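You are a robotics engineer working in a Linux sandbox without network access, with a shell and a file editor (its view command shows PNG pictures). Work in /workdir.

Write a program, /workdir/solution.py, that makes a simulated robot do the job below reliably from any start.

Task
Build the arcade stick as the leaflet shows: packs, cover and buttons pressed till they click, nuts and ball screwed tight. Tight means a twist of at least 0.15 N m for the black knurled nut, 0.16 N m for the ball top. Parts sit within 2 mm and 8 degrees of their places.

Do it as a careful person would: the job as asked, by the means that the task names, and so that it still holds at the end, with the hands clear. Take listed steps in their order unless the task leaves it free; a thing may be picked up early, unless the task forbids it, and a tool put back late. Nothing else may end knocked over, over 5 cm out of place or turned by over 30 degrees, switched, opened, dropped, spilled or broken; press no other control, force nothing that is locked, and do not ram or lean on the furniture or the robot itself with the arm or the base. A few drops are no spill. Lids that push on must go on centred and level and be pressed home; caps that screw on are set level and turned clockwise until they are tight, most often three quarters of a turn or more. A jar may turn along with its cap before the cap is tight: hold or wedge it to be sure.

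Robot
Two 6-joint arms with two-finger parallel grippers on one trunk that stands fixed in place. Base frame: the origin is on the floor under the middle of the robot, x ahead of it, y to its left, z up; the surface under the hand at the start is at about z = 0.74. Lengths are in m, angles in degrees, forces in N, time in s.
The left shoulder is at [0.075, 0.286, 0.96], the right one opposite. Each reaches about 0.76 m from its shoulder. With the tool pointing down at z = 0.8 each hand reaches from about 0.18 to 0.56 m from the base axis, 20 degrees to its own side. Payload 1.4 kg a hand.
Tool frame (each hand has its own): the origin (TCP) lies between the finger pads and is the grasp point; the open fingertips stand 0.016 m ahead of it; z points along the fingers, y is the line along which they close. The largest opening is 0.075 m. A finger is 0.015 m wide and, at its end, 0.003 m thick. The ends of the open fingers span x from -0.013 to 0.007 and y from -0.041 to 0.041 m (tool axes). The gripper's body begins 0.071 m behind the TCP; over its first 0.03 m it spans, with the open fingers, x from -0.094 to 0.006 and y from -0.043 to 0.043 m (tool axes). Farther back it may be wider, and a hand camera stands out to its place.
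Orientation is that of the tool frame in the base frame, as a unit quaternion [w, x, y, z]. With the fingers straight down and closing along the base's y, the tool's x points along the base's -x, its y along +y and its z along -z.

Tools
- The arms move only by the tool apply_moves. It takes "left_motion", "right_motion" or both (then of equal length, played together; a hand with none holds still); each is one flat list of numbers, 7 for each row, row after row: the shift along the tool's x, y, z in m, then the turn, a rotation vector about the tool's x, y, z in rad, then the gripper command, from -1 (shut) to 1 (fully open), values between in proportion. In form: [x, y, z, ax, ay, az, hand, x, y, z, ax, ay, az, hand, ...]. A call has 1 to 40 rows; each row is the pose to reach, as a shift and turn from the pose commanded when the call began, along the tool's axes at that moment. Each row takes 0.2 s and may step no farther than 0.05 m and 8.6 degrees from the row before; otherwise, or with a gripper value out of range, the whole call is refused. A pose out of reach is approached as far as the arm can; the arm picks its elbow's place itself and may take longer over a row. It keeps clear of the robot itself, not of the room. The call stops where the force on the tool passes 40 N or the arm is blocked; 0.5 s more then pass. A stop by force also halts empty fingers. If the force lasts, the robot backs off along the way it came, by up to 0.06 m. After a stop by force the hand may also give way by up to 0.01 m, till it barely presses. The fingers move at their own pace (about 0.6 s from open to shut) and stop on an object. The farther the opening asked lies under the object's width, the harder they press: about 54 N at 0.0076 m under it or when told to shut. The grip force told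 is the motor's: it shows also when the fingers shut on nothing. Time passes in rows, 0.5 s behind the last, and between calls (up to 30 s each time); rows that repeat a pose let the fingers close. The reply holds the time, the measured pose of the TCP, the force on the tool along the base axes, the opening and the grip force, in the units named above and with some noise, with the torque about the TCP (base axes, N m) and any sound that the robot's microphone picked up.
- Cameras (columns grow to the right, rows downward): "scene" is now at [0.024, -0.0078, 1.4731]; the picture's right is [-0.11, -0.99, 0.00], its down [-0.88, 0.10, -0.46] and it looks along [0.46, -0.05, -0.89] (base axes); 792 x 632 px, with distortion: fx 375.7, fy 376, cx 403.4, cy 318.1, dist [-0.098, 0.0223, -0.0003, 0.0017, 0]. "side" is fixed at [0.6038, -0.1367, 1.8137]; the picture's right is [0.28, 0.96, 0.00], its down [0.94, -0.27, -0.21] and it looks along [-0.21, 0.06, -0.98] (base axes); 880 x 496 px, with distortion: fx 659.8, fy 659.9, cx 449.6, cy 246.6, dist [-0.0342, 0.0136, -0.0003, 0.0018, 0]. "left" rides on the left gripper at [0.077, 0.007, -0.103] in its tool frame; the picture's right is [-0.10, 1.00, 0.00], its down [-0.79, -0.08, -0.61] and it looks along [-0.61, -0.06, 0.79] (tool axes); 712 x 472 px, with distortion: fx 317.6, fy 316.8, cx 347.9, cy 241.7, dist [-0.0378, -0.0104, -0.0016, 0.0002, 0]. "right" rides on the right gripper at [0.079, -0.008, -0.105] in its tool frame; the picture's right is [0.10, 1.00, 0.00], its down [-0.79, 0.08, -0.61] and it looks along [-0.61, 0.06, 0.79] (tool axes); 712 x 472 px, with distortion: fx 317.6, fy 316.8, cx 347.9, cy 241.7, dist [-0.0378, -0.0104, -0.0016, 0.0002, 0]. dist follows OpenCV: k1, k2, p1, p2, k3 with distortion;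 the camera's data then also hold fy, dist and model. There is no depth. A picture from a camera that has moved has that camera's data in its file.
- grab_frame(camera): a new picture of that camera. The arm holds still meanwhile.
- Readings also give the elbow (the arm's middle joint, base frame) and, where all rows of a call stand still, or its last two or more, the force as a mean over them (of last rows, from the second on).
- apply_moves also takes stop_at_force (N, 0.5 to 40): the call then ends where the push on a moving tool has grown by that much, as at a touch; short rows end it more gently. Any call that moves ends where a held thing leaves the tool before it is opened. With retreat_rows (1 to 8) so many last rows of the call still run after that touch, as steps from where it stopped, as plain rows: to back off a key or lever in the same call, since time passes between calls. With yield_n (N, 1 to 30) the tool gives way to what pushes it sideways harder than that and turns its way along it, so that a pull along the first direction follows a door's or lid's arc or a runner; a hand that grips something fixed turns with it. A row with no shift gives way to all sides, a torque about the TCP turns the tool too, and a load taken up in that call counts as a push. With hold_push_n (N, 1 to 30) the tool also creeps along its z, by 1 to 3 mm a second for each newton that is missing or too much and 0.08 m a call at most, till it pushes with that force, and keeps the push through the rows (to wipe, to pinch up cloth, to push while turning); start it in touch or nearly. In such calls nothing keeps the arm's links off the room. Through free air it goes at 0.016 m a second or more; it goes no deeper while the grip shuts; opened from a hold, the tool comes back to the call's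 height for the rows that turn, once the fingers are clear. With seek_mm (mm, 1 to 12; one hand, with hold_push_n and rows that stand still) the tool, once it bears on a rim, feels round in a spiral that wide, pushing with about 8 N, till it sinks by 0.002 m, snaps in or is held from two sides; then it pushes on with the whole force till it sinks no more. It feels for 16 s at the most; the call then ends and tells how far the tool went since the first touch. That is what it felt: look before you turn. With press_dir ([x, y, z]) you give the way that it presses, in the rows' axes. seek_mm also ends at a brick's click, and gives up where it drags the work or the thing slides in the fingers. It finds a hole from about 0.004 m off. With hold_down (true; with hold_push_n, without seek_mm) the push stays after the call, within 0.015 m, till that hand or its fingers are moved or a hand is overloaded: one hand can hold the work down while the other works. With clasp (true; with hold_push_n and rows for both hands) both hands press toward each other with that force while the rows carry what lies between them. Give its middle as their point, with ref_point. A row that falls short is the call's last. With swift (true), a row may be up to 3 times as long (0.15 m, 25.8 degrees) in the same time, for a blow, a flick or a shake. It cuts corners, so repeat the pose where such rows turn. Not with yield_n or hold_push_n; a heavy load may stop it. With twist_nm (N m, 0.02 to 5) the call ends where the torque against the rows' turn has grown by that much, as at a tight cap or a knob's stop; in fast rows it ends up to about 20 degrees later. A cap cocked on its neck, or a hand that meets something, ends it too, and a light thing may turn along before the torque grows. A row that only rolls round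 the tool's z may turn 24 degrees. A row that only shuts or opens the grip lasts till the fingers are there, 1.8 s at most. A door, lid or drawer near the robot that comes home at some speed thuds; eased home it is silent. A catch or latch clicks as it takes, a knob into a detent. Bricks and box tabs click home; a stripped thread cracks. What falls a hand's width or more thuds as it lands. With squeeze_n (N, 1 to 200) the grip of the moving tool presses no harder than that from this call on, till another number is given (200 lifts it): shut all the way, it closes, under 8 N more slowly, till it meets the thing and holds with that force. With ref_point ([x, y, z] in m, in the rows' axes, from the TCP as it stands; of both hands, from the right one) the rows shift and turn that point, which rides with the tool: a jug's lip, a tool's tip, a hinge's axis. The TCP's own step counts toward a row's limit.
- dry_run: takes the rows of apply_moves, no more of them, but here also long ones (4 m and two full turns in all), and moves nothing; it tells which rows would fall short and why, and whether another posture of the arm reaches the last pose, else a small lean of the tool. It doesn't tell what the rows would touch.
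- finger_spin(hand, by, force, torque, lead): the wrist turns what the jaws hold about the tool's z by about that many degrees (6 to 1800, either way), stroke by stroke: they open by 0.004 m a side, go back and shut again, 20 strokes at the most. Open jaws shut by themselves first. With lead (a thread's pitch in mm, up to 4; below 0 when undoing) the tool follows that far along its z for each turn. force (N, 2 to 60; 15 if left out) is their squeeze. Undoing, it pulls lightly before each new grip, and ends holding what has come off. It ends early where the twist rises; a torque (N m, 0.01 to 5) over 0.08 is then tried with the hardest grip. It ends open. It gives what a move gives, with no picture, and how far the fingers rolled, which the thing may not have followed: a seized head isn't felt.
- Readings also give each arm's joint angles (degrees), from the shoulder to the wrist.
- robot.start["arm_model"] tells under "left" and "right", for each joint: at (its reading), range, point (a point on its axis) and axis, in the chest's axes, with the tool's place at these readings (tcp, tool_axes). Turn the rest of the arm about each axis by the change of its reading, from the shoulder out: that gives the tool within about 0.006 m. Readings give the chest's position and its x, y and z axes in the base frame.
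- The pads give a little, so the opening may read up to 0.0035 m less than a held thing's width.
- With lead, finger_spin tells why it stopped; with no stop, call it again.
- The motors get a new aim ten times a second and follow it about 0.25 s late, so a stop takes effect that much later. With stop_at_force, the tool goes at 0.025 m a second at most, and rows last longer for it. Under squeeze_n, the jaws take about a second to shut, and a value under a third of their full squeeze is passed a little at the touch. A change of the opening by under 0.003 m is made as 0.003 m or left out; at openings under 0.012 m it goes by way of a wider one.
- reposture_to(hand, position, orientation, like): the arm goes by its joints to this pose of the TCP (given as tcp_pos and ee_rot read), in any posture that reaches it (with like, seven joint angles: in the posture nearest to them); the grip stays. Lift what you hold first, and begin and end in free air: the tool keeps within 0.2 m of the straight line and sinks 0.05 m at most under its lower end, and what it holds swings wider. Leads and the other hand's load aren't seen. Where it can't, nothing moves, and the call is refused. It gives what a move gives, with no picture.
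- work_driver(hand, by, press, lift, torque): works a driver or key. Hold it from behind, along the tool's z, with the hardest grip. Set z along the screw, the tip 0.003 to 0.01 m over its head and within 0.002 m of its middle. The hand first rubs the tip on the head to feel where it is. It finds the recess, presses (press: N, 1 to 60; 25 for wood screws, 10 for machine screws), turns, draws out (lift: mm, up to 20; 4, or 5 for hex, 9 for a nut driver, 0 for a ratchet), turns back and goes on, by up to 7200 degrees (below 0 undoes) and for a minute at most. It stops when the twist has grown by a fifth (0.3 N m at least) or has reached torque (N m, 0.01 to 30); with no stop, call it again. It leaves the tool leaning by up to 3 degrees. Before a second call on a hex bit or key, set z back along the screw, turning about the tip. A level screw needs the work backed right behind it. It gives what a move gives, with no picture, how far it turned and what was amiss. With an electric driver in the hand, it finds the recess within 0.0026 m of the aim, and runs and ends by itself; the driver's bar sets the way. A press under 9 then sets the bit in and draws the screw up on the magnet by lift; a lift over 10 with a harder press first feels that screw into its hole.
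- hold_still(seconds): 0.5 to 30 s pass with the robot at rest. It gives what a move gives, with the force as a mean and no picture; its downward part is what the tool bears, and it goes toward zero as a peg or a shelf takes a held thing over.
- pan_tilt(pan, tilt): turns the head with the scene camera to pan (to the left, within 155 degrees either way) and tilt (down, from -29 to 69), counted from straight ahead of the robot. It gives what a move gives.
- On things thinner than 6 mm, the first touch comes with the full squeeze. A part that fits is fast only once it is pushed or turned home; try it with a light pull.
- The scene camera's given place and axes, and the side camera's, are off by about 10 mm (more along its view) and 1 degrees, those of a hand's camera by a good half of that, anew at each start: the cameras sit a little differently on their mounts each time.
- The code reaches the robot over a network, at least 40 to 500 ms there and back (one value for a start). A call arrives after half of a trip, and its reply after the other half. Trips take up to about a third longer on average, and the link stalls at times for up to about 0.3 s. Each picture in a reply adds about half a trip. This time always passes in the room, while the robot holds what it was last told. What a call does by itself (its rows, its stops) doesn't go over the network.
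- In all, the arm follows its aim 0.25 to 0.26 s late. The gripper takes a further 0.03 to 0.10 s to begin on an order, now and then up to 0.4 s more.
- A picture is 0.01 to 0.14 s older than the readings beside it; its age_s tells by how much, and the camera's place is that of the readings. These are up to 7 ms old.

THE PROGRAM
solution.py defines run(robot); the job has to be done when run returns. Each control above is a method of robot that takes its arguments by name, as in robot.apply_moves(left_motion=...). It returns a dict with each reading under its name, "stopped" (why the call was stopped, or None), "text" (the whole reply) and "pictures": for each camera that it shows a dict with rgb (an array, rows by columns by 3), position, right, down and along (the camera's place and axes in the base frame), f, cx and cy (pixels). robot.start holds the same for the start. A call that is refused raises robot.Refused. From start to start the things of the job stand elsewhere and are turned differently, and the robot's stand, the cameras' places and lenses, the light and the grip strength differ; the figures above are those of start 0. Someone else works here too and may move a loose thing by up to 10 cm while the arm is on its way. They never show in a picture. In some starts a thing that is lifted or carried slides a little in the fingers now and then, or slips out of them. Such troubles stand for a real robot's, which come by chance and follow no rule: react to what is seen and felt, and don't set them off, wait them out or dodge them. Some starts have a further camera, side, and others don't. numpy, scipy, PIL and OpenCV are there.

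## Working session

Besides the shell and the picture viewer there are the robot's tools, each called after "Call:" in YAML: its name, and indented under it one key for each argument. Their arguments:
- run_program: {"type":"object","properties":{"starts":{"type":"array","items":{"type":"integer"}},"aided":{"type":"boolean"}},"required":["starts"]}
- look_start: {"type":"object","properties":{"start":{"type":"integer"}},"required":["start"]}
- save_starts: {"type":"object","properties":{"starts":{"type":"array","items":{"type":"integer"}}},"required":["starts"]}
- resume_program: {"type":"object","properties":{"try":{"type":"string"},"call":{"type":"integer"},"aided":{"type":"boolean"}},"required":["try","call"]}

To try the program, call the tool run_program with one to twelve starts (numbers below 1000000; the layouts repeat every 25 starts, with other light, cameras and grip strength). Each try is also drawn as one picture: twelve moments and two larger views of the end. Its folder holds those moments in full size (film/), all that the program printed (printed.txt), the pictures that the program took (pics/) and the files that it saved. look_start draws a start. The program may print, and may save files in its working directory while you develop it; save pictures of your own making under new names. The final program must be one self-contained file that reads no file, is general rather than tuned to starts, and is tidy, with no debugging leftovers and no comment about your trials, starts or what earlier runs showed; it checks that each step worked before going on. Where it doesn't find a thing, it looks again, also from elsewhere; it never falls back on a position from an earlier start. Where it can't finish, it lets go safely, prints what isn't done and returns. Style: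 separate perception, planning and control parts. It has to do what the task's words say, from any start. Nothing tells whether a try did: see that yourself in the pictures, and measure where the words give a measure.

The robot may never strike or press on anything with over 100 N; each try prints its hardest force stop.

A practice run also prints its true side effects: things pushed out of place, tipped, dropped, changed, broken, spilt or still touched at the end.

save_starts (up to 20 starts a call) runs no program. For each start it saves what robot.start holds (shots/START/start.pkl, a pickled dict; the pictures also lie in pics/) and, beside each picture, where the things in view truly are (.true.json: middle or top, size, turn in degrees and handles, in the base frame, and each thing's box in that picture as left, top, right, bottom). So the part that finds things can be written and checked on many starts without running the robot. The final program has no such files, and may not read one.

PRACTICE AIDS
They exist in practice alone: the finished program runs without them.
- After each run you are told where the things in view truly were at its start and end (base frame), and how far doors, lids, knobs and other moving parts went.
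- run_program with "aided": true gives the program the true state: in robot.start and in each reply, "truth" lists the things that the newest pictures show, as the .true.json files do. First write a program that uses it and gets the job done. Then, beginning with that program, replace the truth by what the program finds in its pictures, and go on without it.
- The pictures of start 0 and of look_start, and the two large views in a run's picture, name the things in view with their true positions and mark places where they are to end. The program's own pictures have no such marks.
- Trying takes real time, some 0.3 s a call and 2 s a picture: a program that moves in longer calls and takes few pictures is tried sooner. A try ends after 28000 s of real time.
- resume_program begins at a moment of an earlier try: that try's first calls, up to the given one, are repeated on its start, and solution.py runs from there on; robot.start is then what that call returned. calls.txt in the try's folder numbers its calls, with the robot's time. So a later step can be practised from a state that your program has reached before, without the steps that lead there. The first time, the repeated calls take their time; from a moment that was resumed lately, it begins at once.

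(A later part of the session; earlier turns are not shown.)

```bash
cd /workdir && cat src/i_planning.py
```

```text
# ======================================================================================================================
# Planning
# ======================================================================================================================

HOVER = 0.035
FINGER_GAP, RELEASE_GAP = 5 * MM, 2.5 * MM
AMPLE_ROOM = 0.02
REGRASP_COST = 6.0
STROKE_STEP, STROKE_GAP = 5.0, 7 * MM
PARKED = np.array([-40, 10, 90, 80, 90, -15.0])
TRUNK_PROBES = np.array([sphere for sphere in hand_spheres(0.06) if sphere[2] < -0.03 or sphere[2] > 0.012])


def room_for(frames, spheres, obstacles):
    """For each pose of a set of spheres: the least room beyond each obstacle's margin, and to anything but surfaces."""
    centres, radii = carry(frames, spheres[:, :3]).reshape(-1, 3), np.tile(spheres[:, 3], len(frames))
    owners = np.repeat(np.arange(len(frames)), len(spheres))
    room, elbow_room = np.full((2, len(frames)), AMPLE_ROOM)
    if not len(frames):
        return room, elbow_room
    low, high = centres - radii[:, None], centres + radii[:, None]
    lowest, highest = low.min(0), high.max(0)
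    for obstacle in obstacles:
        start, end = obstacle.low - obstacle.margin - AMPLE_ROOM, obstacle.high + obstacle.margin + AMPLE_ROOM
        if (lowest > end).any() or (highest < start).any():
            continue
        near = np.flatnonzero(low[:, 2] < end[2])
        near = near[((low[near] < end) & (high[near] > start)).all(1)]
        left = obstacle.shape.distance(carry(obstacle.inward, centres[near])) - radii[near] - obstacle.margin
        np.minimum.at(room, owners[near], left)
        if not obstacle.is_surface:
            np.minimum.at(elbow_room, owners[near], left)
    return room, elbow_room


def strain(joints):
    """A cost that grows toward the joints' ends and toward a stretched arm, and is infinite beyond them."""
    margins = np.minimum(joints - JOINT_LIMITS[:, 0], JOINT_LIMITS[:, 1] - joints)
    margins[..., 2] -= 22
    cost = (np.clip(1 - margins / 20, 0, None) ** 2).sum(-1)
    return np.where(margins.min(-1) > 3, cost, np.inf)


def part_spheres(kind):
    corners = kind.shape.corners
    corners = corners[::3] if kind.is_round else np.vstack([corners, kind.shape.edges["point"][::4]])
    return np.c_[corners, np.full(len(corners), 1 * MM)]


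@dataclass
class Choice:
    """A pose, or a run of poses, for a hand."""
    hand: str
    tool: np.ndarray
    cost: float


@dataclass
class Grasp(Choice):
    width: float
    opening: float
    skew: float


def cost_of(choice):
    return choice.cost


class Planner:
    """Chooses poses and paths for one hand."""

    def __init__(self, world, calibration):
        self.world, self.calibration, self.hand = world, calibration, calibration.hand
        self.trunk = [Obstacle(CHEST, np.eye(4), 15 * MM), Obstacle(SHOULDER, pose(place=shoulder_of(self.hand)), 14 * MM)]

    def trunk_room(self, joints):
        return room_for(chain(self.hand, joints)[0], TRUNK_PROBES, self.trunk)[0]

    def reach_costs(self, tools):
        joints = self.calibration.joints(tools, exact=False)
        costs = strain(joints)
        near = np.flatnonzero(np.isfinite(costs) & (place_of(tools @ shift(z=-0.1))[:, 0] < 0.32))
        room = self.trunk_room(joints[near])
        costs[near] += np.where(room > 0, np.clip(1 - room / 0.01, 0, None) ** 2, np.inf)
        return costs

    def pose_costs(self, tools, opening, obstacles, hover=HOVER):
        """What it costs to come down to each pose from above with the fingers that far apart."""
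        costs = np.where(axis_of(tools)[:, 2] < -0.45, 0.0, np.inf)
        for lift in (0, hover):
            alive = np.flatnonzero(np.isfinite(costs))
            costs[alive] += self.reach_costs(moved(tools[alive], lift * Z)) / 2
        spheres = hand_spheres(opening)
        for lift, chosen in ((0, spheres[[0, 3, -1]]), (0, spheres), (hover / 2, spheres), (hover, spheres)):
            alive = np.flatnonzero(np.isfinite(costs))
            room, elbow_room = room_for(moved(tools[alive], lift * Z), chosen, obstacles)
            crowding = 3 * np.clip(1 - elbow_room / 0.008, 0, None) ** 2 * (chosen is spheres) / (1 + 2 * (lift > 0))
            costs[alive] += np.where(room > 0, crowding, np.inf)
        return costs + (angle_between(axis_of(tools), -Z) / 35) ** 2 + 4 * axis_of(tools, 1)[:, 2] ** 2

    def grasp_costs(self, kind, frame, obstacles, grasps=None, widths=None, finger_gap=FINGER_GAP, stroke=0):
        """For each grasp of a part at this pose: the cost and the tool's pose at the best spin.

        The hand is to be able to turn the part clockwise from there by `stroke` spins.
        """
        grasps, widths = (kind.grasps, kind.widths) if grasps is None else (grasps, widths)
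        tools = (frame @ kind.spins)[:, None] @ grasps
        costs = np.empty(tools.shape[:2])
        for width in np.unique(widths):
            chosen = widths == width
            costs[:, chosen] = self.pose_costs(tools[:, chosen].reshape(-1, 4, 4), width + 2 * finger_gap,
                                               obstacles).reshape(len(tools), -1)
        costs = np.mean([np.roll(costs, spins, 0) for spins in range(stroke + 1)], 0)
        best, columns = costs.argmin(0), np.arange(len(grasps))
        return costs[best, columns], tools[best, columns]

    def raised(self, joints, lift):
        """The posture that much higher: straight up where that is in reach, else tipped back at the shoulder."""
        tool = chain(self.hand, joints)[0]
        higher = solve_joints(self.hand, moved(tool, lift * Z))
        if strain(higher) < strain(joints) + 0.5:
            return higher
        return joints - np.eye(6)[1] * lift / max(0.2, norm((place_of(tool) - shoulder_of(self.hand))[:2])) / DEG

    def path(self, start, goal, spheres, but=None):
        """Joint postures from one to another, over whatever lies between."""
        obstacles, best = self.world.obstacles(self.hand, but), None
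        for lift in (0, 0.02, 0.04, 0.06, 0.09, 0.12, 0.16, 0.2):
            first, last = self.raised(start, lift), self.raised(goal, lift)
            count = int(abs(last - first).max() / 1.5) + 2
            postures = np.linspace(first, last, count)
            room = np.minimum(room_for(self.calibration.tool(postures), spheres, obstacles)[0], self.trunk_room(postures) + 0.01)
            wanted = np.minimum(0.015, np.minimum(room[0] + 0.002 * np.arange(count), room[-1] + 0.002 * np.arange(count)[::-1]))
            shortfall = (np.maximum(wanted, 0.004) - 0.001 - room).max()
            if best is None or shortfall < best[0]:
                best = shortfall, lift, first, last
            if shortfall <= 0:
                break
        _, lift, first, last = best
        return [first, last, goal] if lift else [goal]

    def practice_views(self, joints, count):
        """Postures that differ widely and all show the case, in a handy order."""
        yaw, pitch, lean, side, distance = grid(np.arange(0, 360, 20), range(-20, 51, 14), (-22, 0, 22), (-0.08, 0, 0.08), (0.2, 0.26)).T
        attitudes, eye = tool_pose(np.zeros(3), yaw, pitch) @ turn(X, lean), place_of(self.calibration.mount())
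        sights = eye + np.outer(distance, [-np.sin(17 * DEG), 0, np.cos(17 * DEG)])
        targets = carry(self.world.case, np.outer(side, Y) - 0.01 * X)
        tools = moved(attitudes, targets - (attitudes[:, :3, :3] @ sights[..., None])[..., 0])
        postures = self.calibration.joints(tools, exact=False)
        usable = (self.reach_costs(tools) < 0.5) & (angle_between(place_of(tools @ pose(place=eye)) - targets, Z) < 42)
        spheres = hand_spheres(FULL_OPENING) + [0, 0, 0, 0.02]
        postures = postures[usable][room_for(tools[usable], spheres, self.world.obstacles(self.hand))[0] > 0.015]
        scaled = postures / [20, 25, 25, 30, 15, 60]
        chosen = [norm(scaled - scaled.mean(0)).argmin()]
        while len(chosen) < count:
            chosen.append(norm(scaled[:, None] - scaled[chosen]).min(1).argmax())
        tour = [joints]
        while chosen:
            tour.append(postures[chosen.pop(int(abs(postures[chosen] - tour[-1]).max(1).argmin()))])
        return tour[1:]

    def cheapest_with_room(self, tools, costs, joints, spheres, room, but=None):
        """The poses in reach that leave this much room, cheapest first, and their costs with the way there."""
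        costs = costs + self.reach_costs(tools)
        costs += np.nan_to_num(abs(self.calibration.joints(tools, exact=False) - joints).max(1)) / 120
        order = np.argsort(costs)[:min(400, np.isfinite(costs).sum())]
        order = order[room_for(tools[order], spheres, self.world.obstacles(self.hand, but))[0] > room]
        return tools[order], costs[order]

    def viewpoint(self, target, joints, distance, slant, toward=Z, avoid=(), but=None):
        """A pose from which the hand's camera sees a point at a slant to `toward`, and not as the eyes in `avoid` did."""
        yaw, pitch, ahead, scale = grid(np.arange(0, 360, 15), np.arange(-22.5, 76, 7.5), (9, 17, 25), (1, 1.25, 1.6)).T
        attitudes, eye = tool_pose(np.zeros(3), yaw, pitch), place_of(self.calibration.mount())
        sights = eye + (distance * scale)[:, None] * np.c_[-np.sin(ahead * DEG), 0 * ahead, np.cos(ahead * DEG)]
        tools = moved(attitudes, target - (attitudes[:, :3, :3] @ sights[..., None])[..., 0])
        backs = place_of(tools @ pose(place=eye)) - target
        costs = ((angle_between(backs, toward) - slant) / 15) ** 2 + 3 * (scale - 1) + abs(ahead - 17) / 40
        for other in avoid:
            costs += 6 * np.exp(-(angle_between(backs, other - target) / 35) ** 2)
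        tools, costs = self.cheapest_with_room(tools, costs, joints, hand_spheres(FULL_OPENING), 0.012, but)
        if not len(tools):
            return Choice(self.hand, None, np.inf)
        lines = target + (place_of(tools @ pose(place=eye))[:, None] - target) * np.linspace(0.08, 0.9, 14)[:, None]
        room = room_for(pose(place=lines.reshape(-1, 3)), np.zeros((1, 4)), self.world.obstacles(self.hand, but))[0]
        costs += 8 * np.clip(1 - room.reshape(-1, 14).min(1) / 0.008, 0, 2)
        return Choice(self.hand, tools[costs.argmin()], costs.min())

    def showing_pose(self, in_hand, joints, spheres):
        """A pose, low in front of the robot, in which the underside of a held part faces the other arm."""
        side = SIDES[self.hand]
        x, z, yaw, pitch, roll = grid((0.3, 0.36), (0.87, 0.9), range(0, 360, 15), range(15, 91, 15), range(-90, 181, 45)).T
        tools = tool_pose(np.c_[x, np.full(len(x), 0.03 * side), z], yaw, pitch) @ turn(Z, roll)
        costs = (angle_between(-axis_of(tools @ in_hand), [0, -side, -0.25]) / 15) ** 2 + z / 0.05
        costs[axis_of(tools)[:, 1] * side > 0.1] = np.inf
        tools, costs = self.cheapest_with_room(tools, costs, joints, spheres, 0.015)
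        return Choice(self.hand, tools[costs.argmin()], costs.min()) if len(tools) else Choice(self.hand, None, np.inf)

    def pressing_pose(self, part, joints):
        """A pose in which the shut fingertips touch the middle of a part's top."""
        top = place_of(part.frame) + part.kind.shape.corners[:, 2].max() * Z
        tools = tool_pose(top, *grid(np.arange(0, 360, 15), np.arange(-45, 46, 7.5)).T) @ shift(0, 0, -FINGERTIP)
        costs = self.pose_costs(moved(tools, 4 * MM * Z), 0, self.world.obstacles(self.hand, part), 0.02)
        costs += (angle_between(axis_of(tools), -Z) / 20) ** 2
        costs += np.nan_to_num(abs(self.calibration.joints(tools, exact=False) - joints).max(1)) / 60
        return Choice(self.hand, tools[costs.argmin()], costs.min())

    def turning_costs(self, tools, opening, part):
        room = room_for(tools, hand_spheres(opening), self.world.obstacles(self.hand, part))[0]
        return np.where(room > -1 * MM, self.reach_costs(tools), np.inf)

    def first_stroke(self, tool, part, opening):
        """The poses through which a part can be turned clockwise in the grasp that brought it."""
        tools = about(place_of(part.frame), turn(Z, -np.arange(0, 220, STROKE_STEP))) @ tool
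        return tools[:max(2, np.argmin(np.r_[np.isfinite(self.turning_costs(tools, opening, part)), False]))]

    def best_stroke(self, part, thread):
        """The poses of the longest clockwise sweep of the fingers round a mounted part."""
        best, point = Choice(self.hand, None, np.inf), place_of(part.frame) + thread.height * MM * Z
        for lean in (0, 7.5, -7.5, 15, -15, 22.5, -22.5, 30, -30, 37.5):
            tools = pose(place=point) @ turn(Z, -np.arange(0, 720, STROKE_STEP)) @ pinch(thread.bite, 180 - lean)
            costs = self.turning_costs(tools, thread.width * MM + 2 * STROKE_GAP, part) + self.reach_costs(moved(tools, 0.025 * Z))
            edges = np.flatnonzero(np.diff(np.r_[False, np.isfinite(costs), False])).reshape(-1, 2)
            for start, end in edges[np.diff(edges)[:, 0] > 5]:
                cost = 1000 / (STROKE_STEP * (end - start - 1)) + costs[start:end].mean() / 2 + abs(lean) / 15
                best = min(best, Choice(self.hand, tools[start:end], cost), key=cost_of)
        return best


class Route:
    """How a part gets to its seat: at once, or by being set down on the mat and taken again in another grasp."""

    def __init__(self, world, planners, part, step):
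        self.world, self.planners, self.part, self.kind, self.step = world, planners, part, part.kind, step
        self.seat_costs, self.stations, self.tables, self.values = {}, None, {}, None

    def obstacles(self, hand):
        return self.world.obstacles(hand, self.part)

    def at_seat(self, hand, grasps=None, widths=None):
        stroke = 3 if isinstance(self.step.fastening, Thread) else 0
        costs, tools = map(np.array, zip(*[
            self.planners[hand].grasp_costs(self.kind, self.world.case @ arrival, self.obstacles(hand), grasps, widths,
                                            RELEASE_GAP, stroke) for arrival in self.step.arrivals()]))
        costs = 1.5 * costs + np.array(self.step.tilts)[:, None] / 3
        best, columns = costs.argmin(0), np.arange(costs.shape[1])
        return costs[best, columns], tools[best, columns]

    def free_spots(self):
        """Roomy places on the mat, within easy reach of either hand or of both."""
        half = self.kind.shape.corners.max(0)[:2].min()
        spots = grid(*(np.arange(low + half + 0.012, high - half - 0.011, 0.012) for low, high in MAT_AREA.T), [0.0])
        spots = carry(self.world.case, spots) * [1, 1, 0] + (MAT_TOP + 0.004) * Z
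        upright = [obstacle for obstacle in self.world.obstacles(but=self.part) if obstacle.shape not in (MAT, TABLE)]
        room = np.min([obstacle.shape.distance(carry(obstacle.inward, spots)) for obstacle in upright], 0) - half
        base = np.where(room > 0.012, 3 * np.clip(1 - room / 0.05, 0, None) ** 2, np.inf)
        base += norm(spots - place_of(self.part.frame)) + norm(spots - place_of(self.world.case @ self.step.seat))
        reach = [((norm((spots - shoulder_of(hand))[:, :2]) - 0.4) / 0.08) ** 2 for hand in SIDES]
        chosen = []
        for costs in (sum(reach), *reach, sum(reach), *reach):
            costs = costs + base + sum(np.where(norm(spots - spot) < 0.06, np.inf, 0) for spot in chosen)
            if np.isfinite(costs.min()):
                chosen.append(spots[costs.argmin()])
        return chosen

    def find_stations(self):
        """Resting poses on the mat, each with what is left to do from there."""
        kind, frames, risks = self.kind, [], []
        overturned = angle_between(axis_of(self.part.frame), Z) > 15
        for spot, (index, rest) in itertools.product(self.free_spots(), enumerate(kind.rests)):
            up = axis_of(rest)[2]
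            if index == 0 or overturned and up > -0.99:
                yaws = [0] if index == 0 and kind.is_round else np.arange(0, kind.period if index == 0 else 360, 30)
                frames += [self.world.resting(kind, turn(Z, yaw) @ rest, spot) for yaw in yaws]
                risks += [1.5 * bool(index)] * len(yaws)
        frames, risks = np.reshape(frames, (-1, 4, 4)), np.array(risks)
        fits = room_for(frames, part_spheres(kind), self.world.obstacles(but=self.part))[1] > 0.005
        fits &= room_for(moved(frames, 0.01 * Z), part_spheres(kind), self.world.obstacles(but=self.part))[0] > 0.005
        self.stations, risks = frames[fits], risks[fits]
        self.tables = {hand: np.reshape([planner.grasp_costs(kind, frame, self.obstacles(hand))[0] for frame in self.stations],
                                        (-1, len(kind.grasps))) for hand, planner in self.planners.items()}
        self.values = np.full(len(self.stations), np.inf)
        for _ in range(4):
            self.values = REGRASP_COST + risks + np.min([(table + kind.costs + self.costs_to_go(hand)).min(1)
                                                         for hand, table in self.tables.items()], 0)

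    def costs_to_go(self, hand):
        if hand not in self.seat_costs:
            self.seat_costs[hand] = self.at_seat(hand)[0]
        if self.stations is None or not len(self.stations):
            return self.seat_costs[hand]
        return np.minimum(self.seat_costs[hand], (self.tables[hand] + self.values[:, None]).min(0))

    def grasp(self, favoured=None):
        """The best first grasp, or None. Where none fits, the fingers open less, or shut askew and so turn the part."""
        for finger_gap, skews in ((FINGER_GAP, [0]), (RELEASE_GAP, [0]), *((FINGER_GAP, [-skew, skew]) for skew in (15, 30, 45, 60))):
            picks = [(hand, skew, *planner.grasp_costs(self.kind, about(place_of(self.part.frame), turn(Z, skew)) @ self.part.frame,
                                                       self.obstacles(hand), finger_gap=finger_gap))
                     for hand, planner in self.planners.items() for skew in skews]
            picks = [pick for pick in picks if np.isfinite(pick[2]).any()]
            while picks:
                best = min((self.best_of(*pick, finger_gap, favoured) for pick in picks), key=cost_of)
                if best.cost < REGRASP_COST + 1 or self.stations is not None:
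                    if np.isfinite(best.cost):
                        return best
                    break
                self.find_stations()
        return None

    def best_of(self, hand, skew, costs, tools, finger_gap, favoured):
        """Of one hand's grasps, the one with the cheapest way on; those like the favoured one are cheaper."""
        costs = costs + self.kind.costs + self.costs_to_go(hand)
        if favoured is not None:
            costs = costs + (1.5 if hand != favoured.hand else np.minimum(gap(tools, favoured.tool)[1] / 20, 1))
        best = costs.argmin()
        width = self.kind.widths[best]
        return Grasp(hand, tools[best], costs[best], width, width + 2 * finger_gap, skew)

    def to_seat(self, hand, grasp, width):
        (cost,), (tool,) = self.at_seat(hand, grasp[None], np.array([width]))
        return Choice(hand, tool, cost)

    def to_station(self, hand, grasp, width):
        if self.stations is None:
            self.find_stations()
        best = Choice(hand, None, np.inf)
        for frame, value in sorted(zip(self.stations, np.minimum(self.values, 100)), key=lambda item: item[1]):
            if value < best.cost:
                (cost,), (tool,) = self.planners[hand].grasp_costs(self.kind, moved(frame, 1.5 * MM * Z), self.obstacles(hand),
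                                                                   grasp[None], np.array([width]), RELEASE_GAP)
                best = min(best, Choice(hand, tool, cost + value), key=cost_of)
        return best
```

```bash
cd /workdir && cat src/j_control.py src/k_job.py dev/build.py dev/devhead.py dev/fake.py
```

```text
# ======================================================================================================================
# Control
# ======================================================================================================================

STIFFNESS = np.array([80, 80, 80, 10, 10, 10]) * DEG
FRICTION = np.array([0.27, 0.9, 0.58, 0.66, 0.58, 0.38])
SAG = np.array([0.0, 0.15, 0.08, 0.06, 0.0, 0.02])
BACKLASH = 0.14
ROW_SHIFT, ROW_TURN, SWIFT_TURN, ROWS_PER_CALL = 0.048, 8.4, 20.0, 40
WHOLE_ARM, WRIST_ONLY, SHOULDER_ONLY = np.array([1, -1, 1, 1, 1, 1]), np.array([0, 0, 0, 1, 1, 1]), np.eye(6)[1]


def shaken(postures, first, last):
    """Aims that swing round the postures by some times the joints' friction, so that the joints don't stick."""
    swings = np.linspace(first, last, len(postures)) * (-1) ** np.arange(len(postures))
    return postures - SAG + swings[:, None] * FRICTION * WHOLE_ARM


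def settling(posture, first=1.9, count=10):
    """Aims that bring the joints to rest right on a posture."""
    return [*shaken(np.tile(posture, (count, 1)), first, 0.7), posture - SAG]


class Mishap(Exception):
    """A step did not go as planned and has to be taken up again."""


class Arm:
    """Drives one arm by its joints. They are soft and they stick, so where they are differs from their aim."""

    def __init__(self, robot, hand):
        self.robot, self.hand = robot, hand
        self.read(robot.start)
        self.aim, self.opening_aim, self.travel = self.joints, FULL_OPENING, np.zeros(6)
        self.aim_known = False

    def read(self, reply):
        """Takes the joint angles, and makes them finer by the tool's pose, which is told with more digits."""
        rough = np.delete(reply[f"{self.hand}_joint angles"], 2)
        rotation = Rotation.from_quat(np.roll(reply[f"{self.hand}_ee_rot"], -1)).as_matrix()
        miss = offset_of(pose(rotation, reply[f"{self.hand}_tcp_pos"]), chain(self.hand, rough)[0])
        weights = np.repeat([1 / 3e-5, 1 / 6e-4], 3)
        slopes = np.vstack([jacobian(self.hand, rough) * DEG * weights[:, None], np.eye(6) / 0.03])
        self.joints = rough + np.linalg.lstsq(slopes, np.r_[miss * weights, np.zeros(6)], rcond=None)[0]
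        self.opening, self.reply = reply[f"{self.hand}_gripper_width"], reply

    def within_row_limits(self, postures, most_turn):
        rows = [self.aim]
        for posture in postures:
            for count in itertools.count(1):
                steps = np.linspace(rows[-1], posture, count + 1)
                tools = chain(self.hand, steps)[0]
                shifts, turns = gap(tools[:-1], tools[1:])
                if shifts.max() < ROW_SHIFT and turns.max() < most_turn:
                    break
            rows += list(steps[1:])
        return np.array(rows[1:])

    def play(self, postures, opening=None, **options):
        """Aims at one posture after the other; tells whether it got through them."""
        self.opening_aim = self.opening_aim if opening is None else float(np.clip(opening, 0, FULL_OPENING))
        postures = self.within_row_limits(postures, SWIFT_TURN if options.get("swift") else ROW_TURN)
        for chunk in np.split(postures, range(ROWS_PER_CALL, len(postures), ROWS_PER_CALL)):
            steps = untwist(inverse(chain(self.hand, self.aim)[0]) @ chain(self.hand, chunk)[0])
            rows = np.c_[steps, np.full(len(steps), 2 * self.opening_aim / FULL_OPENING - 1)]
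            joints = self.joints
            self.read(self.robot.apply_moves(**{f"{self.hand}_motion": rows.ravel().tolist()}, **options))
            note("play", hand=self.hand, aims=chunk, joints=self.joints, options=options, text=self.reply["text"], stopped=self.reply["stopped"])  # dev
            if self.reply["stopped"] or "out of reach" in self.reply["text"]:
                self.aim, self.aim_known = self.joints, False
                return False
            self.aim = chunk[-1]
            for aim in chunk:
                joints, before = np.clip(joints, aim - FRICTION, aim + FRICTION), joints
                self.travel = np.clip(self.travel + (joints - before) / BACKLASH, -1, 1)
        return True

    def find_aim(self, posture):
        """Goes to a posture by a command that does not build on the last one."""
        tool = chain(self.hand, posture)[0]
        quaternion = np.roll(Rotation.from_matrix(tool[:3, :3]).as_quat(), 1)
        self.read(self.robot.reposture_to(hand=self.hand, position=place_of(tool).tolist(), orientation=quaternion.tolist(),
                                          like=np.insert(posture, 2, 0).tolist()))
        note("find_aim", hand=self.hand, aims=posture[None], joints=self.joints, text=self.reply["text"], stopped=self.reply["stopped"])  # dev
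        self.aim, self.aim_known = posture, True

    def lead(self, postures):
        """The aims that pull the joints through the postures against their friction."""
        steps = np.diff(np.vstack([self.joints, postures]), axis=0)
        heading, aims = np.zeros(6), []
        for posture, step in zip(postures, steps):
            heading = np.clip(heading + step / 0.3, -1, 1)
            aims.append(posture - SAG + FRICTION * heading)
        return np.array(aims)

    def bearing(self, posture, force=np.zeros(3), torque=np.zeros(3)):
        """The aim at which the tool, held up at `posture`, exerts a force and a torque."""
        return posture + jacobian(self.hand, posture).T @ np.r_[force, torque] / STIFFNESS

    def clicked(self):
        return any(sound in line for line in self.reply["text"].splitlines() if line.startswith("heard") for sound in ("snap", "click"))


class Hand:
    """An arm with its camera and its calibration: it moves the fingers to where they truly are to be."""

    def __init__(self, robot, name, world):
        self.robot, self.name, self.world = robot, name, world
        self.arm = Arm(robot, name)
        picture, tool = Picture(robot.start["pictures"][name]), chain(name, self.arm.joints)[0]
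        self.calibration = Calibration(name, inverse(tool) @ picture.told)
        self.calibration.add_fingers(picture, fit_fingers(picture, tool, self.arm.opening))
        self.planner = Planner(world, self.calibration)
        self.correction = np.eye(4)
        self.part, self.in_hand, self.width = None, np.eye(4), 0.0

    def tool_at(self, joints):
        return self.correction @ self.calibration.tool(joints, self.arm.travel)

    def joints_at(self, tools):
        return self.calibration.joints(inverse(self.correction) @ tools) - self.calibration.terms[12:18] * self.arm.travel

    @property
    def tool(self):
        return self.tool_at(self.arm.joints)

    def spheres(self):
        spheres = hand_spheres(max(self.arm.opening, self.arm.opening_aim))
        if self.part is None:
            return spheres
        load = part_spheres(self.part.kind)
        return np.vstack([spheres, np.c_[carry(self.in_hand, load[:, :3]), load[:, 3]]])

    def look(self):
        """A picture with its camera's true pose. What it shows of the case also improves the calibration."""
        arm, calibration, world = self.arm, self.calibration, self.world
        picture = Picture(self.robot.grab_frame(camera=self.name)["pictures"][self.name])
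        joints = arm.joints
        tool = calibration.tool(joints, arm.travel)
        picture.camera = tool @ calibration.mount()
        picture.free = picture.without([carry(tool, hull) for hull in hand_hulls(arm.opening)], 3)
        if self.part is not None:
            self.part.frame = tool @ self.in_hand
        free = picture.without(world.hulls(loose=False), 4)
        practised = len(calibration.sightings) > 2
        fit = fit_case(picture, free, world.case) if practised else None
        if fit is None and len(calibration.sightings) < 8:
            fit = fit_case(picture, free, search_case(picture, free, world.case, 0.06, range(-6, 7, 3), (-0.015, 0, 0.015)))
        predicted = picture.camera  # dev
        if fit is not None:
            camera, covariance = camera_from_case(picture, fit, world.case)
            calibration.add_camera(joints, arm.travel, camera, covariance)
            picture.camera = calibration.tool(joints, arm.travel) @ calibration.mount()
            picture.camera = nudged(picture.camera, POSE_NOISE @ np.linalg.solve(POSE_NOISE + covariance, offset_of(camera, picture.camera)))
        self.correction = picture.camera @ inverse(calibration.tool(joints, arm.travel) @ calibration.mount())
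        picture.tool = picture.camera @ inverse(calibration.mount())
        note("look", picture=picture, hand=self.name, joints=joints, travel=arm.travel, predicted=predicted, opening=arm.opening, seen=fit and (camera, covariance, fit.support, fit.count))  # dev
        return picture

    def follow(self, postures, opening=None, **options):
        if not self.arm.play(postures, opening, **options):
            raise Mishap(f"the {self.name} arm was stopped: {self.arm.reply['stopped']}")

    def go_by_joints(self, goal, opening=None, settle=False):
        """A free move, over whatever lies between; it pauses at the corners so as not to cut them."""
        if not np.isfinite(goal).all():
            raise Mishap(f"a pose is out of the {self.name} arm's reach")
        if not self.arm.aim_known:
            self.arm.find_aim(self.arm.joints)
        self.correction = np.eye(4)
        self.arm.opening_aim = self.arm.opening_aim if opening is None else opening
        corners = self.planner.path(self.arm.joints, goal, self.spheres(), self.part)
        self.follow([*np.repeat(corners, 2, 0), *(settling(goal) if settle else [])], opening, swift=self.part is None)

    def go(self, tool, opening=None, settle=False):
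        self.go_by_joints(self.calibration.joints(tool), opening, settle)

    def park(self):
        if abs(self.arm.joints - PARKED).max() > 5:
            self.go_by_joints(PARKED)

    def line(self, start, goal, step):
        distance, angle = gap(start, goal)
        count = int(max(distance / step, angle / 5)) + 1
        postures = self.joints_at(between(start, goal, np.arange(1, count + 1) / count))
        if not np.isfinite(postures).all():
            raise Mishap(f"a pose is out of the {self.name} arm's reach")
        return postures

    def glide(self, goal, step=5 * MM, settle=False):
        """A straight, slow move."""
        postures = self.line(self.tool, goal, step)
        aims = self.arm.lead(postures)
        self.follow([*aims[:-1], *settling(postures[-1])] if settle else aims)

    def rise(self, height, step=12 * MM):
        aims = self.arm.lead(np.array([self.planner.raised(self.arm.joints, lift) for lift in
                                       np.linspace(0, height, int(height / step) + 2)[1:]]))
        self.follow(aims)

    def grip(self, opening, squeeze=None):
        options = {} if squeeze is None else {"squeeze_n": squeeze}
        self.arm.play([self.arm.aim], opening, **options)

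    def swung(self, joints, point, height):
        """The posture in which the shoulder alone has brought a point of the tool to a height."""
        for _ in range(2):
            heights = carry(self.tool_at(joints + np.outer([0, 0.1], SHOULDER_ONLY)), point[None])[:, 0, 2]
            joints = joints + SHOULDER_ONLY * 0.1 * (height - heights[0]) / (heights[1] - heights[0])
        return joints

    def miss(self, joints, in_hand, goal):
        """The error of a frame that rides with the tool when the shoulder has swung it down to its goal."""
        return offset_of(self.tool_at(self.swung(joints, place_of(in_hand), goal[2, 3])) @ in_hand, goal)


# ======================================================================================================================
# The job
# ======================================================================================================================

class Builder:
    def __init__(self, robot):
        self.robot, self.world = robot, World()
        self.hands = {name: Hand(robot, name, self.world) for name in SIDES}
        self.planners = {name: hand.planner for name, hand in self.hands.items()}

    def use(self, name):
        """One hand works while the other keeps out of its way."""
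        for other in self.hands.values():
            if other.name != name:
                other.park()
        return self.hands.get(name)

    def scene_picture(self):
        self.use(None)
        self.robot.pan_tilt(pan=0, tilt=58)
        return Picture(self.robot.grab_frame(camera="scene")["pictures"]["scene"])

    def find_case(self):
        picture = self.scene_picture()
        guess = search_case(picture, picture.free, shift(0.475, 0, CASE_TOP), 0.2, range(-6, 7, 3))
        fit = fit_pose(CASE_FACE, [(picture, picture.free)], guess, belief(15, 1), reaches=(3, 2, 2))
        yaw = np.arctan2(fit.frame[1, 0], fit.frame[0, 0]) / DEG
        self.world.set_case(shift(*place_of(fit.frame)[:2], CASE_TOP) @ turn(Z, yaw))

    def calibrate(self, name):
        hand = self.use(name)
        for posture in hand.planner.practice_views(hand.arm.joints, 6):
            hand.go_by_joints(posture)
            hand.look()

    # Finding and taking a part ---------------------------------------------------------------------------------------

    def observe(self, hand, part, reach):
        picture = hand.look()
        view = picture, picture.without(self.world.hulls(but=part, loose=False))
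        _, frame = best_shift(part.kind.shape, *view, part.frame, reach / picture.pixel_size(place_of(part.frame)))
        frame = pose(frame[:3, :3], picture.on_level(picture.project(place_of(frame)), part.frame[2, 3])[0])
        part.views = part.views[-1:] + [view]
        fit = refine_resting(self.world, part.kind, frame, part.views)
        say("observe", part.kind.name, "support %.2f" % fit.support, fit.count, offset_of(fit.frame, part.frame) / PU)  # dev
        note("fit", picture=picture, number=picture.number, kind=part.kind.name, frame=fit.frame, support=fit.support)  # dev
        part.frame, part.support = fit.frame, fit.support

    def inspect(self, hand, part):
        tool = hand.planner.viewpoint(place_of(part.frame), hand.arm.joints, but=part)
        hand.go(tool, FULL_OPENING)
        self.observe(hand, part, 12 * MM)

    def take(self, part, route):
        grasp = route.grasp()
        if grasp is None:
            raise Mishap(f"no hand can take the {part.kind.name}")
        hand = self.use(grasp.hand)
        if not part.views:
            self.inspect(hand, part)
            grasp = route.grasp(favoured=grasp)
            hand = self.use(grasp.hand)
        hand.go(moved(grasp.tool, HOVER * Z), grasp.width + 2 * FINGER_GAP)
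        before = part.frame
        self.observe(hand, part, 4 * MM)
        goal = part.frame @ inverse(before) @ grasp.tool
        if part.kind.is_round:
            goal = moved(grasp.tool, place_of(part.frame) - place_of(before))
        for _ in range(3):
            hand.glide(goal, 7 * MM, settle=True)
            miss = offset_of(hand.tool, goal)
            say("at grasp", miss / PU)  # dev
            if abs(miss[2]) < 2 * MM and norm(miss[:2]) < 2.5 * MM:
                break
        in_hand = inverse(goal) @ part.frame
        in_hand = moved(in_hand, (carry(inverse(hand.tool), place_of(part.frame)) - place_of(in_hand)) * [1, 0, 1])
        hand.grip(0, 200)
        say("gripped", hand.arm.opening, hand.arm.reply[hand.name + "_grasp_force"], grasp.width)  # dev
        if abs(hand.arm.opening - grasp.width) > 4 * MM:
            hand.grip(grasp.width + 2 * FINGER_GAP)
            hand.rise(HOVER)
            raise Mishap(f"the fingers missed the {part.kind.name}")
        hand.part, hand.in_hand, hand.width = part, in_hand, grasp.width
        part.state, part.views = "held", []
        hand.rise(HOVER)
        self.check_held(hand, 2.0)
        return hand

    def check_held(self, hand, play):
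        picture = hand.look()
        fit = fit_held(picture, hand.part.kind, picture.tool, hand.in_hand, play)
        say("held", hand.part.kind.name, "support %.2f" % fit.support, fit.count, offset_of(fit.frame, hand.in_hand) / PU)  # dev
        note("fit", picture=picture, number=picture.number, kind=hand.part.kind.name, frame=picture.tool @ fit.frame, support=fit.support)  # dev
        hand.in_hand = fit.frame

    def let_go(self, hand, state, opening=2.5 * MM):
        part, hand.part = hand.part, None
        part.frame, part.state = hand.tool @ hand.in_hand, state
        hand.grip(hand.width + 2 * opening)

    def set_down(self, hand, tool):
        part = hand.part
        hand.go(moved(tool, 0.02 * Z))
        hand.glide(moved(tool, -3 * MM * Z), 3 * MM)
        self.let_go(hand, "loose")
        part.frame = self.world.resting(part.kind, levelled(part.kind, part.frame), place_of(part.frame))
        hand.rise(HOVER)

    def fetch(self, part, step):
        """Brings the part into a hand that can put it in its place; gives that hand and its pose there."""
        for _ in range(5):
            route = Route(self.world, self.planners, part, step)
            hand = self.take(part, route)
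            tool, at_seat = route.destination(hand.name, inverse(hand.in_hand), hand.width)
            if at_seat:
                return hand, tool
            if tool is None:
                raise Mishap("nowhere to go")
            self.set_down(hand, tool)
        raise Mishap(f"the {part.kind.name} could not be turned the right way")

    # Mounting a part --------------------------------------------------------------------------------------------------

    def press(self, part, point):
        """Presses straight down on a point with the shut fingers, harder and harder, till the part clicks."""
        tools = tool_pose(point, *grid(np.arange(0, 360, 15), np.arange(-30, 46, 7.5)).T) @ shift(0, 0, -FINGERTIP)
        costs = {name: hand.planner.pose_costs(moved(tools, 5 * MM * Z), 0, self.world.obstacles(name, part), 0.02)
                 + np.nan_to_num(abs(hand.calibration.joints(tools, False) - hand.arm.joints).max(1)) / 60
                 for name, hand in self.hands.items()}
        hand = self.use(min(costs, key=lambda name: costs[name].min()))
        tool = tools[costs[hand.name].argmin()]
        hand.go(moved(tool, 0.012 * Z), 0, settle=True)
        hand.glide(moved(tool, -8 * MM * Z), 4 * MM)
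        touch = hand.arm.joints
        for force in (7, 12, 17, 22, 27, 31):
            aim = hand.arm.bearing(touch, -force * Z)
            through = hand.arm.play([(hand.arm.aim + aim) / 2, aim])
            say("press", force, offset_of(hand.tool, tool) / PU, hand.arm.reply[hand.name + "_wrist_force"])  # dev
            if hand.arm.clicked() or not through:
                break
        hand.arm.play(np.linspace(hand.arm.aim, touch, 4)[1:])
        say("released", offset_of(hand.tool, tool) / PU)  # dev
        hand.rise(HOVER)
        hand.look()  # dev


import glob,sys
# usage: build.py [final | extra files...]
src=''.join(open(f).read() for f in sorted(glob.glob('/workdir/src/[a-z]_*.py')))
if sys.argv[1:]==['final']:
    src=''.join(l for l in src.splitlines(True) if not l.rstrip().endswith('# dev'))
else:
    src+='\n'+open('/workdir/dev/devhead.py').read()+''.join('\n'+open(f).read() for f in sys.argv[1:])
open('/workdir/solution.py','w').write(src.rstrip()+'\n'); compile(src,'solution.py','exec'); print(len(src.splitlines()),'lines')
import os,pickle,time,re,traceback,sys
np.set_printoptions(precision=2,suppress=True,linewidth=190)
NOW=[0]; LOG=[]; ROBOT=[None]; NCALL=[0]
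def note(tag,**kw):
    if 'picture' in kw:
        p=kw.pop('picture'); kw.update(camera=p.camera,told=p.told,tool=getattr(p,'tool',None)); p.number=NCALL[0]
    LOG.append(dict(tag=tag,call=NCALL[0],cpu=time.process_time(),**kw))
    if tag=='say': 
        with open('say.txt','a') as f: f.write('%d %.0fs %s\n'%(NCALL[0],NOW[0],kw['text']))
def say(*a): note('say',text=' '.join(str(x) for x in a))
def dump(): pickle.dump(LOG,open('log.pkl','wb'))
class Counted:
    def __init__(s,r): s.r=r; s.start=r.start; s.Refused=r.Refused
    def __getattr__(s,n):
        def f(**kw):
            NCALL[0]+=1; r=getattr(s.r,n)(**kw); NOW[0]=r.get('t',NOW[0])
            if 'truth' in r: LOG.append(dict(tag='truth',call=NCALL[0],truth=r['truth']))
            extra=[l for l in r.get('text','').split('\n') if not re.match(r'(t:|stops so far|left_|right_|chest|head |(left|right) joints allow)',l)]
            if n!='grab_frame' and (extra or r.get('stopped')): say('   >>',n,r.get('stopped'),' | '.join(e for e in extra if not r.get('stopped') or r['stopped'] not in e)[:400])
            return r
        return f
PU=np.array([MM]*3+[DEG]*3)

START=int(re.search(r'start(\d+)',os.getcwd()).group(1)) if 'start' in os.getcwd() else 0
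NAMES={'lever':LEVER,'sleeve':SLEEVE,'washer':WASHER,'battery':BATTERY,'encoder':ENCODER,'cover':COVER,'nut':NUT,'ball':BALL,**{c+' button':k for c,k in BUTTONS.items()}}
def kind_of(n): return [k for s,k in NAMES.items() if s in n][0]
def seed(W,s):
    T=pickle.load(open('/workdir/dev/truth.pkl','rb'))[s]; w=[t for t in T if 'washer' in t['name']][0]['centre']; M=W.case@inverse(shift(w[0]+.066,w[1]-.255,CASE_TOP))
    for t in T:
        k=kind_of(t['name']); fr=turn(Z,t['yaw']+{BATTERY:180,ENCODER:180,LEVER:90}.get(k,0)); c=carry(M,np.array(t['centre']))
        if 3<t['tilt']<60 and k is not BALL:
            l=W.on_bench(c); d=np.r_[l[:2]-MAT_AREA[0],MAT_AREA[1]-l[:2]]; fr=turn(np.cross(Z,np.array([-X,-Y,X,Y])[d.argmin()]),t['tilt'])@fr
        W.parts.append(Part(k,pose((M@fr)[:3,:3],c),'loose' if t['tilt']<30 else 'odd'))
def run(robot):
    robot=Counted(robot)
    try: main(robot)
    except Exception: traceback.print_exc(); say(traceback.format_exc())
    dump()
# offline smoke test: perfect arm, blank pictures, no perception
import sys,os,pickle; start=int(sys.argv[1]); d=f'/tmp/fake_start{start}'; os.makedirs(d,exist_ok=True); src=open('/workdir/solution.py').read(); st=pickle.load(open(f'/workdir/shots/{start%25}/start.pkl','rb')); TR=pickle.load(open('/workdir/dev/truth.pkl','rb'))[start%25]
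os.chdir(d); open('say.txt','w').close(); exec(compile(src,'solution.py','exec'))
class Fake:
    class Refused(Exception): pass
    def __init__(s): s.start=st; s.t=0; s.q={h:np.delete(st[h+'_joint angles'],2) for h in SIDES}; s.w={h:.075 for h in SIDES}; s.width=0
    def reply(s):
        r=dict(t=s.t,stopped=None,text='t: 0',truth=TR)
        for h in SIDES:
            T=chain(h,s.q[h])[0]; r.update({h+'_joint angles':np.insert(s.q[h],2,0),h+'_tcp_pos':place_of(T),h+'_ee_rot':np.roll(Rotation.from_matrix(T[:3,:3]).as_quat(),1),h+'_gripper_width':s.w[h],h+'_grasp_force':0,h+'_wrist_force':[0,0,0],h+'_ft_torque':[0,0,0]})
        return r
    def apply_moves(s,left_motion=None,right_motion=None,**kw):
        for h,m in (('left',left_motion),('right',right_motion)):
            if m is None: continue
            m=np.reshape(m,(-1,7)); assert len(m)<=40 and np.isfinite(m).all(); T=np.concatenate([np.eye(4)[None],twist(m[:,:6])]); d,a=gap(T[:-1],T[1:]); k=3 if kw.get('swift') else 1; assert d.max()<=.05*k and a.max()<=8.6*k
            q=solve_joints(h,chain(h,s.q[h])[0]@T[1:]); assert np.isfinite(q).all() and (q>JOINT_LIMITS[:,0]).all() and (q<JOINT_LIMITS[:,1]).all(),q
            s.q[h]=q[-1]; w=(m[-1,6]+1)/2*.075; s.w[h]=w if w>0 else (s.w[h]-.01 if s.w[h]!=s.width else s.width); s.width=s.w[h] if w<=0 else -1; s.t+=.2*len(m)+.8
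        return s.reply()
    def reposture_to(s,hand,like,**kw): s.q[hand]=np.delete(like,2); return s.reply()
    def pan_tilt(s,**kw): return s.reply()
    def grab_frame(s,camera): p=dict(st['pictures'][camera]); p['rgb']=p['rgb']*0+100; return dict(pictures={camera:p},truth=TR)
w=[t for t in TR if 'washer' in t['name']][0]['centre']
Builder.find_case=lambda s:(s.use(None),s.world.set_case(shift(w[0]+.066,w[1]-.255,CASE_TOP)))
best_shift=lambda shape,p,free,frame,*a:(0,frame); search_case=lambda p,f,g,*a:g
run(Fake()); os.system('tail -n %s say.txt | cut -c1-200'%(sys.argv[2] if len(sys.argv)>2 else 3))
```

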